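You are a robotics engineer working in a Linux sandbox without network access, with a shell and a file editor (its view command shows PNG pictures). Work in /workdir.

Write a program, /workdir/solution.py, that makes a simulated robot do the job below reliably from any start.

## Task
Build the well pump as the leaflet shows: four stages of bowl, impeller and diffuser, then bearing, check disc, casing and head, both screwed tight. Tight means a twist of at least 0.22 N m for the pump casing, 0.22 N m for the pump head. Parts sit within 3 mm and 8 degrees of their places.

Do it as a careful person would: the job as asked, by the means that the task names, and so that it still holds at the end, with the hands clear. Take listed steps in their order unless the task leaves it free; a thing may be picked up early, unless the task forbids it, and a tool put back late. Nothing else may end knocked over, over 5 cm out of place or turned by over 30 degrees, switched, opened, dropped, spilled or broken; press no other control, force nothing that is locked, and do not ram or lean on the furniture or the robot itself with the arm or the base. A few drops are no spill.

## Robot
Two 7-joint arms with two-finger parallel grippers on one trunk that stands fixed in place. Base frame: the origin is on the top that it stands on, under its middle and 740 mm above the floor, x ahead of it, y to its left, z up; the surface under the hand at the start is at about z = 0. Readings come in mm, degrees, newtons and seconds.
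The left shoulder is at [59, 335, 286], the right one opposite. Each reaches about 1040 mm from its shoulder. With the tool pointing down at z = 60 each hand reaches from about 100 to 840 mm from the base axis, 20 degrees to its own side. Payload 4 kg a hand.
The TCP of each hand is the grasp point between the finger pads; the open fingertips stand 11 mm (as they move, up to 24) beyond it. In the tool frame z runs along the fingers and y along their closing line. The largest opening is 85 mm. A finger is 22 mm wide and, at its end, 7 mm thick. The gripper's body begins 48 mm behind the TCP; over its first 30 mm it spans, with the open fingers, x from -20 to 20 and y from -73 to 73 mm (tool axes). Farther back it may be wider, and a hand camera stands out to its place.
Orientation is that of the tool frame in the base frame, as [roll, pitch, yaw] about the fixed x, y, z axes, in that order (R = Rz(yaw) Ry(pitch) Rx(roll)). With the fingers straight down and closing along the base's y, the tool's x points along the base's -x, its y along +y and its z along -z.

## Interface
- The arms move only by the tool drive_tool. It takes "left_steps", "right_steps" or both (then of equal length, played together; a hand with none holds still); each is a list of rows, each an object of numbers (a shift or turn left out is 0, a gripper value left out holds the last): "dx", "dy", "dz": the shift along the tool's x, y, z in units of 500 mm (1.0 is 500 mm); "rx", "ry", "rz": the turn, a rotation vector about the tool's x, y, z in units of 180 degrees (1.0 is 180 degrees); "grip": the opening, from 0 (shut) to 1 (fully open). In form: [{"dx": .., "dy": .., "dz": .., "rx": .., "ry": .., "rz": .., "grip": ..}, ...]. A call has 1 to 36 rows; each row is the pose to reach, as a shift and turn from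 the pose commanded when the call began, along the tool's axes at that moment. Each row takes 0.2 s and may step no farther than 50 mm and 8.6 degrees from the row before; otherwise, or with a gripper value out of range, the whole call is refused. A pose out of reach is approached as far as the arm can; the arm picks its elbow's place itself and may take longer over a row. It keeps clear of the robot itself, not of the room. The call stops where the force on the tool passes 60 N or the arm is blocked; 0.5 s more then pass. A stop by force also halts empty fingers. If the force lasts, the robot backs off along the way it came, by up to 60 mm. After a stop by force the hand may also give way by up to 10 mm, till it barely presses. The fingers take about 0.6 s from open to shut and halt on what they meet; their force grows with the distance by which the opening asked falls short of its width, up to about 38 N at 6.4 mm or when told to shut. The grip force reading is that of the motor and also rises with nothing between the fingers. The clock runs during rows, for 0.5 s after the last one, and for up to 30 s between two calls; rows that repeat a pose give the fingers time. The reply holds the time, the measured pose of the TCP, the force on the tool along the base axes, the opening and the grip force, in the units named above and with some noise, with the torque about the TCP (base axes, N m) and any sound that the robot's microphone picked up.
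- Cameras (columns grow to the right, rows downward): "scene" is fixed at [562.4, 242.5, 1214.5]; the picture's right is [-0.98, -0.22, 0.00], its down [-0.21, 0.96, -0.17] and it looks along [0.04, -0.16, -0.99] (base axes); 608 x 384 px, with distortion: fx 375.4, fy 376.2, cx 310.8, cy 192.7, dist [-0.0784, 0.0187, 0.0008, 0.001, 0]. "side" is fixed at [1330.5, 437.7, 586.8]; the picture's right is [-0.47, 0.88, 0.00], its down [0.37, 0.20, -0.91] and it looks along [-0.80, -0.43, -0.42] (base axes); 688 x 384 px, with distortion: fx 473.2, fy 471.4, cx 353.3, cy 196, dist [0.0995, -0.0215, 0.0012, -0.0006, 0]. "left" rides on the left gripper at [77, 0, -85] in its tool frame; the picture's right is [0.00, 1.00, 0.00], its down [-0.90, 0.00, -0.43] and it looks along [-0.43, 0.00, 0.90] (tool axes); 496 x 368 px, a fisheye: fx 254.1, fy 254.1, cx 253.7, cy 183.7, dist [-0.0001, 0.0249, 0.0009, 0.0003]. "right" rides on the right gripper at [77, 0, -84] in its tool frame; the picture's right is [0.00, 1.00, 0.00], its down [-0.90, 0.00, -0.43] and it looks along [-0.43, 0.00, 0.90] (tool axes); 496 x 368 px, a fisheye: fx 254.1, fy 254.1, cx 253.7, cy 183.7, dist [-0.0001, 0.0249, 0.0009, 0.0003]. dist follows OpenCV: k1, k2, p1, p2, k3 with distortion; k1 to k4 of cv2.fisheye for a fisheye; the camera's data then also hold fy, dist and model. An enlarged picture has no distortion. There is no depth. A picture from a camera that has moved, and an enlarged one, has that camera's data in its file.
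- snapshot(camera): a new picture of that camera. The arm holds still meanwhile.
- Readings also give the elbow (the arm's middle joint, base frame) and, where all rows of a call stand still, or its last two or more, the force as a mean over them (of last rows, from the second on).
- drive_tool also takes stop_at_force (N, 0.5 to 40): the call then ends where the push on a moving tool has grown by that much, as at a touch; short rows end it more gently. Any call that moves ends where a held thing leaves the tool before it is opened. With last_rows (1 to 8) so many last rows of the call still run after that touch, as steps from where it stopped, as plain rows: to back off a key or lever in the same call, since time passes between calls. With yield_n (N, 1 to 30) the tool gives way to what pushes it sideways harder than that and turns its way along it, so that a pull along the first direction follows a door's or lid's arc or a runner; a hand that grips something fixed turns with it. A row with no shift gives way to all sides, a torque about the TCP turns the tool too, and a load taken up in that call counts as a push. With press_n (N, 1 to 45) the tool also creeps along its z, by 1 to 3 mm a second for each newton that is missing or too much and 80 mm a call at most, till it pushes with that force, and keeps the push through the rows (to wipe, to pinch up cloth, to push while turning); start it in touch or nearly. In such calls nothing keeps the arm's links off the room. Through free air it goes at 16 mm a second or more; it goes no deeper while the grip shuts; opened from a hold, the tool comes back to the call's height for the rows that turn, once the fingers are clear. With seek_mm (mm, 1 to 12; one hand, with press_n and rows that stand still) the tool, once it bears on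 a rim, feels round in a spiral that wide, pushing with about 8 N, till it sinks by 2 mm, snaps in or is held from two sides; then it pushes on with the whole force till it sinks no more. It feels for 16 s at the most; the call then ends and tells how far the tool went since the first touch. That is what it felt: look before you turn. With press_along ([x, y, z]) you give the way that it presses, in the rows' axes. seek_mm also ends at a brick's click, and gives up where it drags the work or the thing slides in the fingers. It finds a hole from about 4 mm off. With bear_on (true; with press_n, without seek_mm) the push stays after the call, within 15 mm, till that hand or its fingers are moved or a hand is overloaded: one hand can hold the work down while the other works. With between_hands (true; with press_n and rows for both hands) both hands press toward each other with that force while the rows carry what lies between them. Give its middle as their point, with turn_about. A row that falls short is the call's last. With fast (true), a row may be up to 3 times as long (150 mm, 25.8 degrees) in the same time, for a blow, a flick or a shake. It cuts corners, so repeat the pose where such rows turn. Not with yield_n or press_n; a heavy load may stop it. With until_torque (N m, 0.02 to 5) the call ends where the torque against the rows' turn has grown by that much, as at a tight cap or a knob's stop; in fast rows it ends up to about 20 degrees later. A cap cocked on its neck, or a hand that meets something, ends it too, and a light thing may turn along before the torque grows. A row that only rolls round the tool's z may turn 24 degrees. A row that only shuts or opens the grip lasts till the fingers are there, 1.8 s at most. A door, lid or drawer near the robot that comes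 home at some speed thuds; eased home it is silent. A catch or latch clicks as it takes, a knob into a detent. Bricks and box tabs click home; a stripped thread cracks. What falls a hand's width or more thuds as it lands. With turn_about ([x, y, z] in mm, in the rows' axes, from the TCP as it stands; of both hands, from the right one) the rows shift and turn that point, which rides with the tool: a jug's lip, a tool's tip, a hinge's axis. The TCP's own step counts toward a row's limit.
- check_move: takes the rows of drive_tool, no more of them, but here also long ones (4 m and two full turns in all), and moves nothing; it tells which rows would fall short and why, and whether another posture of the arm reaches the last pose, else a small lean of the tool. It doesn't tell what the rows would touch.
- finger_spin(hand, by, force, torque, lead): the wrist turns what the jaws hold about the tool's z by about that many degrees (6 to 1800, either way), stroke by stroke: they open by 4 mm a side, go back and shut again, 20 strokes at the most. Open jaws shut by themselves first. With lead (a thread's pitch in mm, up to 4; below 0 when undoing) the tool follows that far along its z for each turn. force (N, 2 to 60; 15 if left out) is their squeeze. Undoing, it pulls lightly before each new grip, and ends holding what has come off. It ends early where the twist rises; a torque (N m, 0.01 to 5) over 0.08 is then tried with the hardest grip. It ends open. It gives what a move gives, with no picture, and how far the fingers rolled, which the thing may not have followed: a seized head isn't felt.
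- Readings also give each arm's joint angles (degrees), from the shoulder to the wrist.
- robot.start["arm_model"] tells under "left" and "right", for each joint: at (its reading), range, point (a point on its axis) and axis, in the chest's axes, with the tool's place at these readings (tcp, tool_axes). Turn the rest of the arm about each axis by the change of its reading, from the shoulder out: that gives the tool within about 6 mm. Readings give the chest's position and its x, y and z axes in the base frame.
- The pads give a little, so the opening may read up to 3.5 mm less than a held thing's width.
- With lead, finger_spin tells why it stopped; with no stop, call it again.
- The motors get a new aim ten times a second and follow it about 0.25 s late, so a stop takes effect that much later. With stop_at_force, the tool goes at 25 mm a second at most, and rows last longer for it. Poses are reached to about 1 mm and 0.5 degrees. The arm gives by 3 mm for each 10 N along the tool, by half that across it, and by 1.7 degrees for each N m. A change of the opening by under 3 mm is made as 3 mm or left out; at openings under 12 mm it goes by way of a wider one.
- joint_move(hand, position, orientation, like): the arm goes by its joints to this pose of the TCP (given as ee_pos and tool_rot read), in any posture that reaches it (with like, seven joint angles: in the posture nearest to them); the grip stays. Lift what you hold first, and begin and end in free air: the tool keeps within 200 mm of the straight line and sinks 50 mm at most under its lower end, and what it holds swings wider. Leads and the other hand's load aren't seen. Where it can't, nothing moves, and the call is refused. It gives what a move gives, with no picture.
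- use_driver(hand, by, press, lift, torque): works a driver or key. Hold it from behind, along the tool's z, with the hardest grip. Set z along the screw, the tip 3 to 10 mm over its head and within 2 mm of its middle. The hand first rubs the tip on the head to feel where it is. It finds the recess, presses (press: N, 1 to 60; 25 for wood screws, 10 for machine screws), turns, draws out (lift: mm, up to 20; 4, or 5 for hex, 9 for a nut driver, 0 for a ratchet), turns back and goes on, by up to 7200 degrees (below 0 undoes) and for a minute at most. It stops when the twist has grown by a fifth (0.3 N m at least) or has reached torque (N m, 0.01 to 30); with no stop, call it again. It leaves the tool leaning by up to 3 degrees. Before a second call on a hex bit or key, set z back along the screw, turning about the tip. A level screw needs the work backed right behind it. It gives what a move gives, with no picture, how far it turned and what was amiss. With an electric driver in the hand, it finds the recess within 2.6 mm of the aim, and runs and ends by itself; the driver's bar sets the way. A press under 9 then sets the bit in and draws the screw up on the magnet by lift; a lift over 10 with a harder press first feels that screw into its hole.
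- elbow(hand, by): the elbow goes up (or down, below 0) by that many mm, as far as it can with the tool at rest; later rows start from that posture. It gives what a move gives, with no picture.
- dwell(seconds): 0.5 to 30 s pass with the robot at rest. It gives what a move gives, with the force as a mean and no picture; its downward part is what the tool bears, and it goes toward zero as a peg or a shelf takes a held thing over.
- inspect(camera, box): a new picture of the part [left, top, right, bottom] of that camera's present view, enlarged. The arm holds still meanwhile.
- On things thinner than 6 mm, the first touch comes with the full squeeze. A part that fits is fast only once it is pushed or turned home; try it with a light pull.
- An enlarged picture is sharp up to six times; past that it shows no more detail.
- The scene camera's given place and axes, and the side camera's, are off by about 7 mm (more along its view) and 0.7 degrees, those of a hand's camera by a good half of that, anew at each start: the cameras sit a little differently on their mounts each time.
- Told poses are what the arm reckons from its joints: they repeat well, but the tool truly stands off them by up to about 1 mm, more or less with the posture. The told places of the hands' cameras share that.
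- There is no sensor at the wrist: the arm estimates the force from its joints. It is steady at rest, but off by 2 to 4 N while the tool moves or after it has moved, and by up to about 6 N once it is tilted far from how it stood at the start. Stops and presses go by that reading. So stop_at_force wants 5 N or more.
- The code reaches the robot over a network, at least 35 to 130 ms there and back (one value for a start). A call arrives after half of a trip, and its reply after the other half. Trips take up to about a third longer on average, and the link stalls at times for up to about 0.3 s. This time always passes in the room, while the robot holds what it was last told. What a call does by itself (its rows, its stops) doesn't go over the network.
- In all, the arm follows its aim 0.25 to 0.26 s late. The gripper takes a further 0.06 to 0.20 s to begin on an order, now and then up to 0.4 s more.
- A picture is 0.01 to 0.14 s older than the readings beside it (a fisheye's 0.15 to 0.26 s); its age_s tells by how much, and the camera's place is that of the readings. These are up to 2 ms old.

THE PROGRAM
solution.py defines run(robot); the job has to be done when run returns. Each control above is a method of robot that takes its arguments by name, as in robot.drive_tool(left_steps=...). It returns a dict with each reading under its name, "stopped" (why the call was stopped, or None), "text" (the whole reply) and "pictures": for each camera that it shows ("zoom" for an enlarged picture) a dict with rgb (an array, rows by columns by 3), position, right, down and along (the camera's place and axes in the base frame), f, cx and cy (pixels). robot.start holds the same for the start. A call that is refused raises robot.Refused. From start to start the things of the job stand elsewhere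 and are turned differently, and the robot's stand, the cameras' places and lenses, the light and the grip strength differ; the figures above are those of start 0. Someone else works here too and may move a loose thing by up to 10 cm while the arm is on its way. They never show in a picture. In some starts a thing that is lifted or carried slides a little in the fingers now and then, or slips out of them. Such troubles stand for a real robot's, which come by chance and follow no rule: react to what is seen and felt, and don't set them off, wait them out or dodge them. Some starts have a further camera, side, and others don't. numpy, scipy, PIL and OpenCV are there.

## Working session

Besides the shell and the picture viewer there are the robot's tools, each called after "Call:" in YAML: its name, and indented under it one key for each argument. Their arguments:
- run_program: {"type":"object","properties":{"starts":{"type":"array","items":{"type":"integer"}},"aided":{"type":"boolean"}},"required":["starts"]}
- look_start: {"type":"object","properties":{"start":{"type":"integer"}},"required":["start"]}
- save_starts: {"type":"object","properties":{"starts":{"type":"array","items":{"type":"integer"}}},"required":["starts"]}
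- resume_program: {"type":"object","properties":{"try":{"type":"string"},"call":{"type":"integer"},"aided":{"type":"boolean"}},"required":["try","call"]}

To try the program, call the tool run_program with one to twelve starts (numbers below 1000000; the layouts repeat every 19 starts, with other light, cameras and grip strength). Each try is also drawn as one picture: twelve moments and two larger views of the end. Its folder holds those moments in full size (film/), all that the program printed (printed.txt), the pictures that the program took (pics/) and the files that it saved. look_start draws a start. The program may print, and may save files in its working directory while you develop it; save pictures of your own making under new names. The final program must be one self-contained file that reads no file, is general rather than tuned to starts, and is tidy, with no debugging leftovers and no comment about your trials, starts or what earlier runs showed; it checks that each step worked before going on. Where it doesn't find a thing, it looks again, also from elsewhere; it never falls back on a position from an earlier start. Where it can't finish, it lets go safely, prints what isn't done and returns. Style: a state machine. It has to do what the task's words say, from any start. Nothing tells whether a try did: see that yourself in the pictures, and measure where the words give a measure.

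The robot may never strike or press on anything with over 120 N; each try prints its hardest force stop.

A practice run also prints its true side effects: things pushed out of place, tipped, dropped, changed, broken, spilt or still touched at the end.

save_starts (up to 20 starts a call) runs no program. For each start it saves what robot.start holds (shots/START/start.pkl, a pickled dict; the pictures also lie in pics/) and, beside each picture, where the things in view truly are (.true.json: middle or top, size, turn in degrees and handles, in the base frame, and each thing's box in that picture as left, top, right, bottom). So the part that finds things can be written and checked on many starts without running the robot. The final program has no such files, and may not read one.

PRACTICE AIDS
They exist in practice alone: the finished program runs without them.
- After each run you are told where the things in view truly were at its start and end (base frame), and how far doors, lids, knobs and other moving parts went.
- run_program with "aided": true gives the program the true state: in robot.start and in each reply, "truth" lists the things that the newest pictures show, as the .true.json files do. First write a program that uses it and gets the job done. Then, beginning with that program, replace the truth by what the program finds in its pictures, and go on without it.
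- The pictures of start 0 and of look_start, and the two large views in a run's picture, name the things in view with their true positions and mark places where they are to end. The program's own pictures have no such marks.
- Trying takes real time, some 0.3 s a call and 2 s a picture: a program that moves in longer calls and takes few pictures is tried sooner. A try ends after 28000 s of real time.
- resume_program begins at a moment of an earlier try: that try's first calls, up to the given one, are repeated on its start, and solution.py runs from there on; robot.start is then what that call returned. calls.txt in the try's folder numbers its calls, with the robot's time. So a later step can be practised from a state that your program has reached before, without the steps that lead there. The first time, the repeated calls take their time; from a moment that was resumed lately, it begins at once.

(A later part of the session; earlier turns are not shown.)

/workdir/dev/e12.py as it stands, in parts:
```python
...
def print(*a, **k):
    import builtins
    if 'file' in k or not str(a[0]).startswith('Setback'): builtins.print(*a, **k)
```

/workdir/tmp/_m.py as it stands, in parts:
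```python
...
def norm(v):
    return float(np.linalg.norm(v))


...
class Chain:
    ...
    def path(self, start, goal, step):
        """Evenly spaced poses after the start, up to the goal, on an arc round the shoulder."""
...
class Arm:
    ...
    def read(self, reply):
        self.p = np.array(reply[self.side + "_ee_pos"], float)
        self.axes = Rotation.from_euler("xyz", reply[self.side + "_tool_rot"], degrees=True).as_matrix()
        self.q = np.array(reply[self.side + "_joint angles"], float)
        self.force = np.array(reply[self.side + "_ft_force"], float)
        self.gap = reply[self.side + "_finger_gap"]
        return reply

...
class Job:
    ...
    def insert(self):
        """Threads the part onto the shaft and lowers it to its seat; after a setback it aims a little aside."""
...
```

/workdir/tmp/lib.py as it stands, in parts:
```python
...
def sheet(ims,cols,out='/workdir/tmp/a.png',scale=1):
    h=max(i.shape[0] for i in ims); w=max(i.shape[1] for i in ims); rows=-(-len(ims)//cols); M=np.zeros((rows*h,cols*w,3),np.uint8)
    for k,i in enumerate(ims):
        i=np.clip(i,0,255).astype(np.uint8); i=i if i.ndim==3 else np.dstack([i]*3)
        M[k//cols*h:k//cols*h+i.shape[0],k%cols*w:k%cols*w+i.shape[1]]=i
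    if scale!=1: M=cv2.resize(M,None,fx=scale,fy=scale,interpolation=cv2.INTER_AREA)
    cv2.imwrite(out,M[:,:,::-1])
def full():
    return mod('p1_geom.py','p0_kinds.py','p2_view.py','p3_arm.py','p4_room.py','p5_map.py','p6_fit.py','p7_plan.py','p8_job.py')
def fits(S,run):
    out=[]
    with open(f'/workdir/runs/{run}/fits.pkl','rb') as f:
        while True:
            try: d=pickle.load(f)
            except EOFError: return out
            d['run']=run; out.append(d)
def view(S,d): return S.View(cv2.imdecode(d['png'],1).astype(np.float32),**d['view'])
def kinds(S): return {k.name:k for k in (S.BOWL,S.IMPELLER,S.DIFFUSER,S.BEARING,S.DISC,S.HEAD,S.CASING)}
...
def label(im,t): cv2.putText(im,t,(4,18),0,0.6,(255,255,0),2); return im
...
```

Call:
save_starts:
  starts: [57,58,59,60,61,62,63,64,65,66,67,68,69,70,71,72,73,74,75,76]

```text
shots/57: start.pkl, pics/000_scene.true.json, pics/000_right.true.json, pics/000_left.true.json, pics/000_side.true.json
shots/58: start.pkl, pics/000_scene.true.json, pics/000_right.true.json, pics/000_left.true.json, pics/000_side.true.json
shots/59: start.pkl, pics/000_scene.true.json, pics/000_right.true.json, pics/000_left.true.json, pics/000_side.true.json
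shots/60: start.pkl, pics/000_scene.true.json, pics/000_right.true.json, pics/000_left.true.json, pics/000_side.true.json
shots/61: start.pkl, pics/000_scene.true.json, pics/000_right.true.json, pics/000_left.true.json, pics/000_side.true.json
shots/62: start.pkl, pics/000_scene.true.json, pics/000_right.true.json, pics/000_left.true.json, pics/000_side.true.json
shots/63: start.pkl, pics/000_scene.true.json, pics/000_right.true.json, pics/000_left.true.json, pics/000_side.true.json
shots/64: start.pkl, pics/000_scene.true.json, pics/000_right.true.json, pics/000_left.true.json, pics/000_side.true.json
shots/65: start.pkl, pics/000_scene.true.json, pics/000_right.true.json, pics/000_left.true.json, pics/000_side.true.json
shots/66: start.pkl, pics/000_scene.true.json, pics/000_right.true.json, pics/000_left.true.json, pics/000_side.true.json
shots/67: start.pkl, pics/000_scene.true.json, pics/000_right.true.json, pics/000_left.true.json, pics/000_side.true.json
shots/68: start.pkl, pics/000_scene.true.json, pics/000_right.true.json, pics/000_left.true.json, pics/000_side.true.json
shots/69: start.pkl, pics/000_scene.true.json, pics/000_right.true.json, pics/000_left.true.json, pics/000_side.true.json
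shots/70: start.pkl, pics/000_scene.true.json, pics/000_right.true.json, pics/000_left.true.json, pics/000_side.true.json
shots/71: start.pkl, pics/000_scene.true.json, pics/000_right.true.json, pics/000_left.true.json, pics/000_side.true.json
shots/72: start.pkl, pics/000_scene.true.json, pics/000_right.true.json, pics/000_left.true.json, pics/000_side.true.json
shots/73: start.pkl, pics/000_scene.true.json, pics/000_right.true.json, pics/000_left.true.json, pics/000_side.true.json
shots/74: start.pkl, pics/000_scene.true.json, pics/000_right.true.json, pics/000_left.true.json, pics/000_side.true.json
shots/75: start.pkl, pics/000_scene.true.json, pics/000_right.true.json, pics/000_left.true.json, pics/000_side.true.json
shots/76: start.pkl, pics/000_scene.true.json, pics/000_right.true.json, pics/000_left.true.json, pics/000_side.true.json
```

```bash
cd /workdir; cat > tmp/y13.py <<'E'
import sys,re,ast
run=sys.argv[1]; L=open(f'/workdir/runs/{run}/log.txt').read().split('\n')
i0=max(i for i,l in enumerate(L) if '] check' in l); n=0; s=0
for m in L[i0+2:]:
    if '] search' in m: s+=1
    if any(k in m for k in('posture','!!','   pick','] put_down','DROP')):
        if s: print('s%d'%s,end=' '); s=0
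        print(re.sub(r' +',' ',re.sub(r'\.0\b|\. ',' ',m))[:int(sys.argv[3]) if len(sys.argv)>3 else 135]); n+=1
        if n>=int(sys.argv[2]): break
E
for s in 38 55; do echo == $s; python3 tmp/y13.py 035_start$s 13; done; echo == 50;  python3 tmp/y13.py 035_start50 9; echo == 41; python3 tmp/y13.py 035_start41 8
```

```text
== 38
s15 [533 712s] !! Trouble('no such part is to be seen') [ 824.4 -262.1 305.4] 85.2 [ -4 47.4 -25.7 46 24.3 60 -10.7]
s15 [631 844s] !! Trouble('no such part is to be seen') [294.1 328.7 358.2] 85.2 [ -0.3 -30.1 0 122.1 -0.2 62.9 0.2]
s15 [734 974s] !! Trouble('no such part is to be seen') [294.7 328.8 358.7] 85.2 [ -0.1 -30.1 -0.1 122.1 0 62.8 0.2]
s16 [840 1123s] !! Trouble('no such part is to be seen') [294.6 328.5 358.4] 85.2 [ -0.1 -30 0.1 122 -0.3 63 0.6]
s14 [936 1241s] !! Trouble('no such part is to be seen') [ 294.3 -328.6 358.7] 85.2 [ 0.3 -30.1 0.3 122 0 63 -0.2]
s14 [1032 1366s] !! Trouble('no such part is to be seen') [812.1 290.9 302.3] 85.2 [ 4.6 42.7 4.4 51.6 -4.1 56 2.4]
s15 [1137 1514s] !! Trouble('no such part is to be seen') [726 369.2 301.9] 85.2 [-2.1 29.7 2.1 75.2 -1.5 45.1 1.1]
s14 [1241 1641s] !! Trouble('no such part is to be seen') [622.6 422.5 301.9] 85.2 [-7.3 17 2.6 95.2 -0.9 37.7 1.1]
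== 55
[663 976s] pick left [443.3 255.3 0 ] diffuser az -57 lean 0 up -91 cpu 24 
[673 1022s] put_down 11 diffuser l [443.3 255.7 274.2] az -57 lean 0 gap 49.6
[684 1042s] posture diffuser [570 239.5 0 ] -> [569.6 238.9 0 ] yaw 0 tilt 180 score 0.65 [([571 , 245 , 25 ], 80 , 90)]
[684 1042s] pick left [569.6 238.9 0 ] diffuser az 95 lean 58 up -122 cpu 18.6
[689 1074s] !! Trouble('the fingers shut to 14 mm') [570.3 229.3 22.5] 13.6 [ 55.7 85.9 60.7 57.2 -12.4 85.2 -112.9]
[702 1086s] pick left [571.4 245.8 0 ] diffuser az -9 lean 30 up 30 cpu 0 
[708 1095s] posture diffuser [574.1 248.8 0 ] -> [563 267.2 0 ] yaw 0 tilt 180 score 0.58 [([569 , 249 , 25 ], 96 , 90)]
[708 1095s] pick left [563 267.2 0 ] diffuser az -67 lean -30 up 150 cpu 14.1
[715 1124s] !! Trouble('the fingers shut to 13 mm') [565.5 261.1 26.7] 13.3 [17.1 59.9 -6.8 70.6 27.9 73.9 32 ]
[728 1134s] pick left [583.3 217.9 0 ] diffuser az -27 lean 30 up 30 cpu 0.1
[734 1144s] posture diffuser [575.4 224.8 0 ] -> [571.9 239.1 0 ] yaw 0 tilt 180 score 0.67 [([581 , 222 , 25 ], 111 , 90)]
[740 1151s] posture diffuser [563 267.2 0 ] -> [577.5 249.4 0 ] yaw 0 tilt 180 score 0.63 [([581 , 222 , 25 ], 111 , 90)]
[740 1151s] pick left [579.8 218.9 0 ] diffuser az -87 lean 38 up 38 cpu 0.9
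== 50
[1073 1883s] posture casing [435.3 38.2 0 ] -> [429.7 41.2 0 ] yaw 78 tilt 90 score 0.89 [([428 , 42 , 28 ], 167 , 90)]
[1073 1883s] pick left [429.7 41.2 0 ] casing az 78 lean -30 up 60 cpu 1.3
[1082 1904s] DROP casing [ 29.7 -0.1 348.4]
[1116 1958s] posture casing [610.4 -53.4 0 ] -> [617.1 -50.2 0 ] yaw 130 tilt 90 score 0.94 [([616 , -49 , 28 ], -140 , 90)]
[1116 1958s] !! Trouble('there is no room to take it') [572.5 -40.9 208.6] 85.1 [ 15.5 40.2 -36.4 78.7 31.8 50.1 -21.8]
[1135 1980s] posture casing [606.4 -55.9 0 ] -> [617.2 -50.1 0 ] yaw 130 tilt 90 score 0.91 [([616 , -49 , 28 ], -140 , 90)]
[1135 1980s] !! Trouble('there is no room to take it') [563.6 -42.3 209.1] 85.1 [ 28.3 35.1 -13.5 80.6 11.5 45.5 -8 ]
[1152 1999s] posture casing [607.2 -54 0 ] -> [616.9 -50 0 ] yaw 130 tilt 90 score 0.93 [([616 , -49 , 28 ], -140 , 90)]
[1152 1999s] !! Trouble('there is no room to take it') [565.7 -42.6 208.8] 85.1 [ 28.3 35.5 -13.4 80 11.2 45.9 -7.6]
== 41
[568 880s] pick left [414.1 133.7 0 ] diffuser az -74 lean 30 up 30 cpu 0 
s1 [579 885s] pick left [ 292.8 -198.4 0 ] bowl az -36 lean 30 up 30 cpu 0.4
[584 897s] pick left [ 292.8 -198.4 0 ] bowl az -36 lean 30 up 30 cpu 0 
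s1 [586 901s] pick left [ 346 -131.4 0 ] bowl az -73 lean 30 up 30 cpu 0.2
[589 906s] pick right [ 695.3 -133.4 0 ] bowl az 62 lean 15 up 15 cpu 2.4
[596 921s] pick right [ 695.3 -133.4 0 ] bowl az 62 lean 15 up 15 cpu 0 
s1 [601 928s] pick left [153.5 587.6 0 ] bowl az -20 lean 30 up 30 cpu 1.1
[607 938s] posture bowl [153.5 587.6 0 ] -> [144.6 598.8 0 ] yaw 0 tilt 180 score 0.42 [([345 , 35 , 70 ], -171 , 0)]
```

```bash
cd /workdir; cat > tmp/y14.py <<'E'
import sys; sys.path.insert(0,'/workdir/tmp')
from lib import *
S=full(); K=kinds(S); ims=[]; D=[]
for run in sorted(glob.glob('/workdir/runs/03[145]_*')):
    run=run.split('/')[-1]
    for d in fits(S,run):
        if d['tag']=='posture':
            k=K[d['kind']]; c=[t for t in d['truth'] or [] if k.name in t['name'] and np.linalg.norm((np.array(t['centre'])-d['p0'])[:2])<k.doubt+14 and 0<t['centre'][2]<75]
            d['t']=c[0] if c else None; D.append(d)
pickle.dump(D,open('/workdir/tmp/post.pkl','wb'))
bad=[d for d in D if d['out'][3]>=0.58 and (d['t'] is None or abs(d['t']['tilt']-abs(d['out'][2]))>20 and d['kind']!='casing') and d['truth']]
bad=[d for d in bad if d['out'][3]<0.8 or d['t']]
print(len(D),len(bad))
for d in bad[::max(1,len(bad)//18)][:18]:
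    ims.append(label(cv2.resize(view(S,d).rgb.astype(np.uint8),(250,250)),f"{d['run'][9:]} {d['kind'][:4]} {d['out'][2]:.0f} {d['out'][3]:.2f} {d['t'] and d['t']['tilt']}"))
sheet(ims,6)
E
python3 tmp/y14.py
```

```text
596 37
```

View /workdir/tmp/a.png

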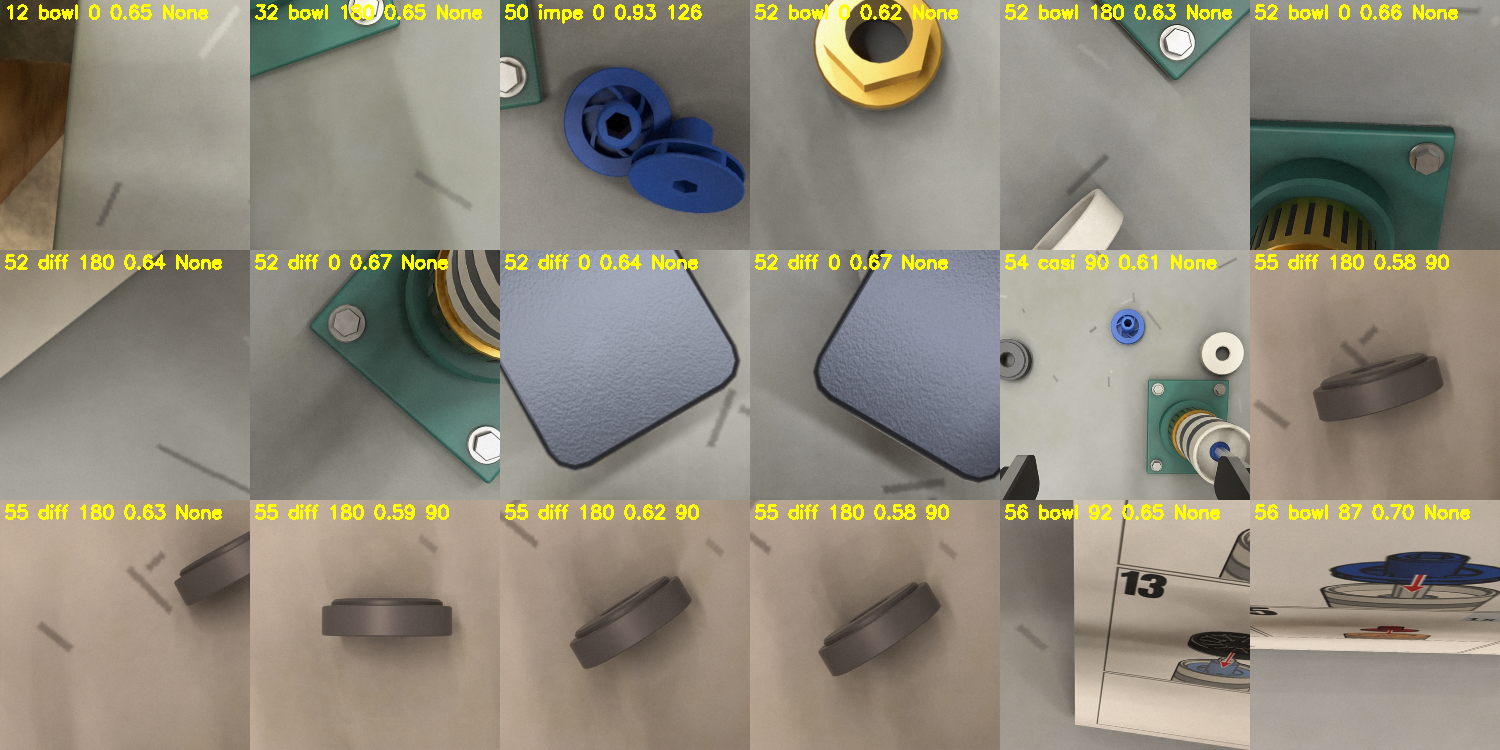

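```bash
cd /workdir && ls && cat mk.sh && wc -l dev/*.py && cat dev/p1_geom.py dev/p0_kinds.py dev/p2_view.py
```

```text
dev
dev_v1
lg
log.txt
mk.sh
pics
runs
shots
solution.py
start0
tmp
#!/bin/sh
cd /workdir && python3 tmp/mk.py dev/p1_geom.py dev/p0_kinds.py dev/p2_view.py dev/p3_arm.py dev/p4_room.py dev/p5_map.py dev/p6_fit.py dev/p7_plan.py dev/p8_job.py "$@" && python3 -c "import solution" && wc -l solution.py
   157 dev/base.py
    15 dev/d1.py
    21 dev/d2.py
    81 dev/dbg.py
    20 dev/e1.py
    79 dev/e10.py
    43 dev/e11.py
    22 dev/e12.py
    28 dev/e2.py
    28 dev/e3.py
    26 dev/e4.py
    51 dev/e5.py
    47 dev/e6.py
    58 dev/e7.py
    60 dev/e8.py
    61 dev/e9.py
    82 dev/p0_kinds.py
   158 dev/p1_geom.py
    53 dev/p2_view.py
   145 dev/p3_arm.py
    37 dev/p4_room.py
   159 dev/p5_map.py
   216 dev/p6_fit.py
   303 dev/p7_plan.py
   522 dev/p8_job.py
    25 dev/x_base.py
  2497 total
"""Builds the well pump: four stages, bearing, check disc, casing and head.

The hands work leaning, with their cameras on the upper side.  The shaft then
passes beside the palm, so each part is carried right down to its seat, and the
camera looks straight down on what is held.  Lengths are in mm, angles in degrees.
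"""
from collections import Counter
from contextlib import suppress
from dataclasses import dataclass, replace
from itertools import product

import cv2
import numpy as np
from scipy.ndimage import gaussian_filter1d
from scipy.optimize import least_squares
from scipy.spatial.transform import Rotation

X, Y, UP = np.eye(3)


# ---------------------------------------------------------------- geometry

def norm(v):
    return float(np.linalg.norm(v))


def unit(v):
    return v / np.linalg.norm(v, axis=-1, keepdims=True)


def wrap(angle, period=360.0):
    return (angle + period / 2) % period - period / 2


def heading(angle):
    """The level unit vector(s) at these bearings."""
    a = np.radians(angle)
    return np.stack([np.cos(a), np.sin(a), np.zeros_like(a)], -1)


def bearing(v):
    return float(np.degrees(np.arctan2(v[1], v[0])))


def at_height(p, z):
    return np.array([p[0], p[1], z], float)


def turn(vector):
    """The rotation matrix of a rotation vector."""
    return Rotation.from_rotvec(vector, degrees=True).as_matrix()


def turn_of(matrix):
    return Rotation.from_matrix(matrix).as_rotvec(degrees=True)


def tool_axes(az, lean):
    """Tool axes with the fingers leaning toward bearing az and the camera on that side."""
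    forward, side = heading(az), heading(az - 90.0)
    c, s = np.cos(np.radians(lean)), np.sin(np.radians(lean))
    return np.column_stack([c * forward + s * UP, side, s * forward - c * UP])


@dataclass(frozen=True)
class Pose:
    """A place of the TCP; az is not wrapped, so it also tells which way the wrist is wound."""
    p: np.ndarray
    az: float
    lean: float

    @property
    def axes(self):
        return tool_axes(self.az, self.lean)

    def shifted(self, by):
        return replace(self, p=self.p + by)

    def raised_to(self, z):
        return replace(self, p=at_height(self.p, z))


def finger_tip(gap):
    """How far the fingertips stand beyond the TCP at this opening."""
    return np.sqrt(57.0 ** 2 - (gap / 2 - 5.5) ** 2) - 32.3


def finger_drop(gap, lean):
    """How far the lowest corner of the fingers lies under the TCP."""
    c, s, _ = heading(lean)
    return 11 * abs(s) + finger_tip(gap) * c


class Chain:
    """The kinematics of one arm."""

    def __init__(self, start, side):
        model = start["arm_model"][side]
        chest, origin = np.array(start["chest axes"], float).T, np.array(start["chest position"], float)
        self.zero, self.range = np.array(model["at"]), np.array(model["range"])
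        self.points = np.array(model["point"]) @ chest.T + origin
        self.axes = unit(np.array(model["axis"]) @ chest.T)
        self.skew = np.cross(np.eye(3)[None], self.axes[:, None])
        self.skew2 = self.skew @ self.skew
        self.tcp, self.tool = chest @ model["tcp"] + origin, chest @ np.array(model["tool_axes"]).T
        self.shoulder = at_height(self.points[0], self.points[1, 2])

    def forward(self, q):
        """The TCP, the tool's axes, and a point on each joint with that joint's axis."""
        a = np.radians(q - self.zero)[:, None, None]
        turns = np.eye(3) + np.sin(a) * self.skew + (1 - np.cos(a)) * self.skew2
        r, t = np.eye(3), np.zeros(3)
        points, axes = np.empty((7, 3)), np.empty((7, 3))
        for i in range(7):
            points[i], axes[i] = r @ self.points[i] + t, r @ self.axes[i]
            r = r @ turns[i]
            t = points[i] - r @ self.points[i]
        return r @ self.tcp + t, r @ self.tool, points, axes

    def path(self, start, goal, step):
        """Evenly spaced poses after the start, up to the goal, on an arc round the shoulder."""
        ends = np.array([(norm((pose.p - self.shoulder)[:2]), bearing(pose.p - self.shoulder),
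                          pose.p[2], pose.az, pose.lean) for pose in (start, goal)])
        out, swing, up, az, lean = ends[1] - ends[0]
        length = norm([out, np.radians(swing) * ends[:, 0].max(), up])
        count = int(max(1, np.ceil(length / step), np.ceil(np.hypot(az, lean) / 8)))
        return [Pose(at_height(self.shoulder + radius * heading(angle), z), az, lean)
                for radius, angle, z, az, lean in np.linspace(*ends, count + 1)[1:]]

    def follow(self, q, pose):
        """The joints after a short step to the pose, with the least joint motion; None if it fails."""
        goal = pose.axes
        for _ in range(8):
            tcp, tool, points, axes = self.forward(q)
            error = np.concatenate([(pose.p - tcp) / 300, np.cross(tool.T, goal.T).sum(0) / 2])
            if norm(error) < 0.006:
                return q
            jacobian = np.vstack([np.cross(axes, tcp - points).T / 300, axes.T])
            q = q + np.degrees(jacobian.T @ np.linalg.solve(jacobian @ jacobian.T + 1e-3 * np.eye(6), error))
        return None

    def slack(self, q):
        """The least distance of a joint from its end; an elbow near straight counts as at its end."""
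        return min((q - self.range[:, 0]).min(), (self.range[:, 1] - q).min(), q[3] - 12.0)

    def body(self, q, gap):
        """Balls [x, y, z, radius] that cover the pads (first six), the hand, the wrist and the links."""
        tcp, tool, points, _ = self.forward(q)
        tip, y = finger_tip(gap), gap / 2
        half = [(6, y + 3.5, tip - 5, 6), (-6, y + 3.5, tip - 5, 6), (0, y + 6, tip - 22, 11),
                (0, y + 14, tip - 45, 16), (0, y / 2 + 32, -46, 17), (0, 52, -68, 22), (0, 18, -70, 23),
                (45, 22, -155, 32)]
        hand = np.array([(x, s * y, z, r) for x, y, z, r in half for s in (1, -1)]
                        + [(82, 0, -96, 22), (0, 0, -112, 42), (0, 0, -155, 46), (0, 0, -205, 46),
                           (0, 0, -255, 48), (0, 0, -309, 55)])
        hand[:, :3] = hand[:, :3] @ tool.T + tcp
        links = np.vstack([np.linspace(points[5], points[3], 6)[1:], np.linspace(points[3], self.shoulder, 7)[1:]])
        return np.vstack([hand, np.column_stack([links, [50, 50, 50, 55, 68, 55, 52, 52, 52, 55, 65]])])
# ---------------------------------------------------------------- the parts

@dataclass(frozen=True)
class Kind:
    """A kind of part.  Heights count from its underside as it goes into the pump."""
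    name: str
    tone: tuple          # ranges of its lightness, chroma and hue against the table
    shape: tuple         # (radius, from, to) of the cylinders that it is made of, the widest first
    circles: tuple       # (radius, height) of the edges that show from above
    width: float         # between the fingers
    hold: float          # the lowest height that the fingers reach
    tilts: tuple         # at which it may come to rest after a fall
    marked: tuple = ()   # the radii between which only its upper face has edges
    doubt: float = 18.0  # how far off a sighting from afar may be

    @property
    def radius(self):
        return self.shape[0][0]

    @property
    def height(self):
        return max(top for _, _, top in self.shape)

    def settles_at(self, tilt):
        """The tilt at which it comes to rest when it is let go at this one."""
        rests = (0, 90, 180) if len(self.shape) == 1 else (0, self.tilts[-1])
        return min(rests, key=lambda rest: abs(rest - abs(tilt)))


ANY, GREY, VIVID = (-999, 999), (0, 0.13), (0.3, 9)
BOWL = Kind("bowl", ((0.07, 9), GREY, ANY), ((25, 0, 14),),
            ((24.87, 14), (22.72, 14), (21.8, 14), (8.6, 2)), 50, 1.5, (0, 20, 90), (19, 23.3))
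IMPELLER = Kind("impeller", (ANY, VIVID, (-160, -90)), ((20.4, 0, 7.5), (8, 7.5, 25)),
                ((20.3, 7.5), (13.72, 7.5), (8, 25)), 16, 9, (0, 25, 127), (11, 16))
DIFFUSER = Kind("diffuser", ((-1.1, -0.25), GREY, ANY), ((25, 0, 14),),
                ((24.87, 14), (20.93, 14), (8.5, 14)), 50, 3.5, (0, 20, 90), (11, 19))
BEARING = Kind("bearing", (ANY, VIVID, (22, 50)), ((25, 0, 17),),
               ((24.83, 17), (16.9, 17), (15.8, 17), (5.1, 12)), 50, 1.5, (0, 20, 90), (14, 18.5))
DISC = Kind("check disc", (ANY, VIVID, (-20, 18)), ((15, 0, 5), (6, 5, 26)),
            ((15.05, 5), (14.5, 5), (6.02, 26), (5.45, 26)), 12, 8, (0, 25, 114))
HEAD = Kind("head", (ANY, (0.14, 9), (50, 150)), ((28, 10, 22), (25, 0, 10), (21, 22, 40)),
            ((27, 22), (13.22, 40)), 56, 11, (0, 18, 90, 111))
CASING = Kind("casing", (ANY, (0, 0.22), ANY), ((28, 0, 136),), ((26.9, 136), (25.1, 136)), 56, 0, (0,), doubt=55)


@dataclass(eq=False)
class Part:
    """A loose part.  p lies under its middle, level with its lowest point; its top leans by tilt toward yaw."""
    kind: Kind
    p: np.ndarray
    yaw: float = 0.0
    tilt: float = 0.0
    score: float = 0.0
    measured: bool = False

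    @property
    def is_fallen(self):
        """Whether it has to be set straight before it can be taken to the pump."""
        return self.kind is not CASING and bool(self.tilt or self.p[2])

    @property
    def axes(self):
        return tool_axes(self.yaw, 180 - self.tilt) * (-1, -1, 1)

    @property
    def underside(self):
        c, s, _ = heading(self.tilt)
        lowest = min(c * z - abs(s) * radius for radius, *ends in self.kind.shape for z in ends)
        return self.p - s * self.kind.height / 2 * heading(self.yaw) - lowest * UP

    @property
    def cylinder(self):
        axis, half = self.axes[:, 2], self.kind.height / 2
        return np.concatenate([self.underside + half * axis, axis, [self.kind.radius, half]])

    def placed(self, outline):
        return placed(outline, self.underside, self.axes)

    def distance(self, spot):
        """How far a spot of the table is from the part's outline."""
        cylinder = self.cylinder
        return cylinder_distance(at_height(spot, cylinder[2])[None], cylinder[None])[0]
# ---------------------------------------------------------------- pictures

@dataclass(frozen=True)
class View:
    """A picture with the place, the axes (right, down, along) and the lens of its camera."""
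    rgb: np.ndarray
    p: np.ndarray
    axes: np.ndarray
    focal: np.ndarray
    middle: np.ndarray
    model: str
    dist: list

    @classmethod
    def of(cls, picture):
        u, _, vt = np.linalg.svd(np.array([picture[k] for k in ("right", "down", "along")], float))
        return cls(np.asarray(picture["rgb"], np.float32), np.array(picture["position"], float), u @ vt,
                   np.array([picture["f"], picture.get("fy", picture["f"])]),
                   np.array([picture["cx"], picture["cy"]]), picture.get("model"), picture.get("dist"))

    @property
    def size(self):
        return np.array(self.rgb.shape[1::-1])

    def corrected(self, mount):
        """The view from where the camera really sits; mount is its shift and turn in its own axes."""
        return replace(self, p=self.p + self.axes.T @ mount[:3], axes=turn(mount[3:]) @ self.axes)

    def project(self, points):
        v = (points - self.p) @ self.axes.T
        if self.model == "fisheye":
            r = np.maximum(np.hypot(v[..., 0], v[..., 1]), 1e-9)
            t = np.arctan2(r, v[..., 2])
            xy = v[..., :2] * (t / r * np.polyval([*self.dist[3::-1], 1.0], t * t))[..., None]
        else:
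            xy = v[..., :2] / np.maximum(v[..., 2:], 1e-3)
            if self.model:
                k1, k2, _, _, k3 = self.dist
                xy = xy * np.polyval([k3, k2, k1, 1.0], np.minimum((xy * xy).sum(-1, keepdims=True), 2.0))
        return xy * self.focal + self.middle

    def sample(self, points):
        """The colours at a grid of points, and which of the points the picture shows."""
        pixels = self.project(points).astype(np.float32)
        shown = ((pixels >= 1) & (pixels <= self.size - 2)).all(-1)
        return cv2.remap(self.rgb, np.clip(pixels, -9, 9999), None, cv2.INTER_LINEAR), shown

    def box_round(self, point, radius):
        """The square of the picture that holds a ball round the point."""
        half = min(max(radius / norm(point - self.p) * self.focal[0], 31), self.size[1] / 2 - 1)
        middle = np.clip(self.project(point), half, self.size - 1 - half)
        return [int(v) for v in (*(middle - half), *(middle + half))]
```

```bash
cd /workdir && cat dev/p3_arm.py dev/p4_room.py
```

```text
# ---------------------------------------------------------------- the arms

PARKED = np.array([0.0, -30.0, 0.0, 122.0, 0.0, 63.0, 0.0])


class Trouble(Exception):
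    """A step did not go as intended; the job takes stock and goes on."""


class Arm:
    """One arm with its camera.  pose is what it was told; p, axes and q are what it reports."""

    def __init__(self, robot, side):
        self.robot, self.side, self.chain = robot, side, Chain(robot.start, side)
        self.read(robot.start)
        self.adopt()
        camera = View.of(robot.start["pictures"][side])
        self.camera = replace(camera, p=self.axes.T @ (camera.p - self.p), axes=camera.axes @ self.axes)
        self.mount = np.zeros(6)
        self.pump = self.shaft_yaw = None

    def read(self, reply):
        self.p = np.array(reply[self.side + "_ee_pos"], float)
        self.axes = Rotation.from_euler("xyz", reply[self.side + "_tool_rot"], degrees=True).as_matrix()
        self.q = np.array(reply[self.side + "_joint angles"], float)
        self.force = np.array(reply[self.side + "_ft_force"], float)
        self.gap = reply[self.side + "_finger_gap"]
        return reply

    def adopt(self):
        """Takes the reported pose as the one that was told."""
        self.pose = self.pose_of(self.p, self.axes)

    def pose_of(self, p, axes):
        radial = self.radial(p)
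        return Pose(p, radial + wrap(bearing(axes[:, 1]) + 90 - radial),
                    float(np.degrees(np.arctan2(axes[2, 0], -axes[2, 2]))))

    def radial(self, p):
        return bearing(p - self.chain.shoulder)

    def send(self, origin, axes, poses, gap=None, **options):
        """One call of rows that lead from the given frame to the poses."""
        rows = []
        for pose in poses:
            numbers = [*(axes.T @ (pose.p - origin) / 500), *(turn_of(axes.T @ pose.axes) / 180)]
            row = dict(zip(("dx", "dy", "dz", "rx", "ry", "rz"), map(float, numbers)))
            rows.append(row if gap is None else dict(row, grip=float(min(gap / 85, 1))))
        return self.read(self.robot.drive_tool(**{self.side + "_steps": rows}, **options))["stopped"]

    def run(self, poses, gap=None):
        for first in range(0, len(poses), 36):
            rows = poses[first:first + 36]
            stopped = self.send(self.pose.p, self.pose.axes, rows, gap)
            self.pose = rows[-1]
            if stopped:
                self.adopt()
                raise Trouble(stopped)

    def move(self, *goals, gap=None, rest=1):
        """Goes through the goals with a short rest at each, and sees that it gets there."""
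        poses, last = [], self.pose
        for goal in goals:
            if norm(goal.p - last.p) + abs(goal.az - last.az) + abs(goal.lean - last.lean) > 0.01:
                poses += self.chain.path(last, goal, 45.0) + [goal]
            last = goal
        self.run(poses + [last] * (rest - 1), gap)
        if norm(self.p - self.pose.p) > 15 or norm(turn_of(self.axes.T @ self.pose.axes)) > 4:
            self.adopt()
            raise Trouble(f"the {self.side} hand fell short")

    def settle(self, tolerance=0.4):
        """Trims away what is left between the reported pose and the one that was told."""
        for _ in range(3):
            shift, swing = self.pose.p - self.p, turn_of(self.pose.axes @ self.axes.T)
            if norm(shift) < tolerance and norm(swing) < tolerance:
                return
            self.send(self.pose.p - 0.7 * shift, turn(-0.7 * swing) @ self.pose.axes, [self.pose])

    def feel(self, shift, force, step):
        """Goes by the shift until the push has grown by the force; tells whether it met something."""
        start, goal = self.pose, self.pose.shifted(shift)
        poses = self.chain.path(start, goal, step)
        for first in range(0, len(poses), 36):
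            rows = poses[first:first + 36]
            stopped = self.send(self.pose.p, self.pose.axes, rows, stop_at_force=force)
            if stopped and "as was asked" not in stopped:
                self.adopt()
                raise Trouble(stopped)
            if stopped:
                self.pose = start.shifted(shift * ((self.p - start.p) @ shift) / (shift @ shift))
                return True
            self.pose = rows[-1]
        return False

    def seek(self):
        """Presses straight down, gently, and feels round for the way in."""
        axes = self.pose.axes
        self.send(self.pose.p, axes, [self.pose] * 2, press_n=10, seek_mm=3, press_along=(-axes[2]).tolist())
        self.adopt()

    def grip(self, gap):
        self.run([self.pose], gap)

    def spin(self, **options):
        reply = self.read(self.robot.finger_spin(hand=self.side, **options))
        self.adopt()
        return reply

    @property
    def is_parked(self):
        return np.abs(self.q - PARKED).max() < 20

    def park(self):
        """Lifts the empty hand and folds the arm away in front of its shoulder."""
        if self.is_parked:
            return
        if self.p[2] < 320:
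            self.move(self.pose.raised_to(330))
        tcp, tool, _, _ = self.chain.forward(PARKED)
        angles = Rotation.from_matrix(tool).as_euler("xyz", degrees=True)
        self.read(self.robot.joint_move(hand=self.side, position=tcp.tolist(), orientation=angles.tolist(),
                                        like=PARKED.tolist()))
        self.adopt()

    def over(self, point, height, az, lean):
        """The pose that puts the camera at this height straight above the point."""
        return Pose(at_height(point, height) - tool_axes(az, lean) @ self.camera.corrected(self.mount).p, az, lean)

    def lookout(self, part, az):
        """The pose for a close look at a part, however it lies."""
        if part.kind is CASING:
            return self.over(part.p, 320, az, 20)
        return self.over(part.p, 250, az, 30)

    def look(self, point=None, radius=None):
        """A picture from the hand's camera; enlarged round the point if one is given."""
        if point is None:
            picture = self.robot.snapshot(camera=self.side)["pictures"][self.side]
        else:
            now = replace(self.camera, p=self.p + self.axes @ self.camera.p, axes=self.camera.axes @ self.axes.T)
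            box = now.corrected(self.mount).box_round(point, radius)
            picture = self.robot.inspect(camera=self.side, box=box)["pictures"]["zoom"]
        return View.of(picture).corrected(self.mount)



# ---------------------------------------------------------------- the room

LEAFLET_WIDTH, LEAFLET_HEIGHT, LEAFLET_LEAN, WALL_BEHIND_LEAFLET = 430.0, 255.0, 34.0, 205.0


@dataclass
class Leaflet:
    """The middle of the leaflet's lower edge, and the level directions into it and into the wall."""
    foot: np.ndarray
    back: np.ndarray
    wall: np.ndarray

    def distance(self, points):
        """How far the points are from the leaflet and from the wall behind it."""
        v = points - self.foot
        depth, across = v @ self.back, np.abs(v @ np.cross(UP, self.back))
        slope = np.radians(LEAFLET_LEAN)
        card = np.max([v[..., 2] * np.sin(slope) - depth * np.cos(slope), across - LEAFLET_WIDTH / 2,
                       v[..., 2] - LEAFLET_HEIGHT, -depth], axis=0)
        return np.minimum(card, WALL_BEHIND_LEAFLET - v @ self.wall)


def upright(p, radius, height):
    """A cylinder [middle, axis, radius, half length] that stands on the table."""
    return np.concatenate([at_height(p, height / 2), UP, [radius, height / 2]])


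def cylinder_distance(points, cylinders):
    """The distance of each point from the nearest cylinder."""
    v = points[:, None] - cylinders[:, :3]
    along = (v * cylinders[:, 3:6]).sum(-1)
    out = np.sqrt(np.maximum((v * v).sum(-1) - along ** 2, 0)) - cylinders[:, 6]
    beyond = np.abs(along) - cylinders[:, 7]
    outside = np.hypot(np.maximum(out, 0), np.maximum(beyond, 0))
    return (outside + np.minimum(np.maximum(out, beyond), 0)).min(1)
```

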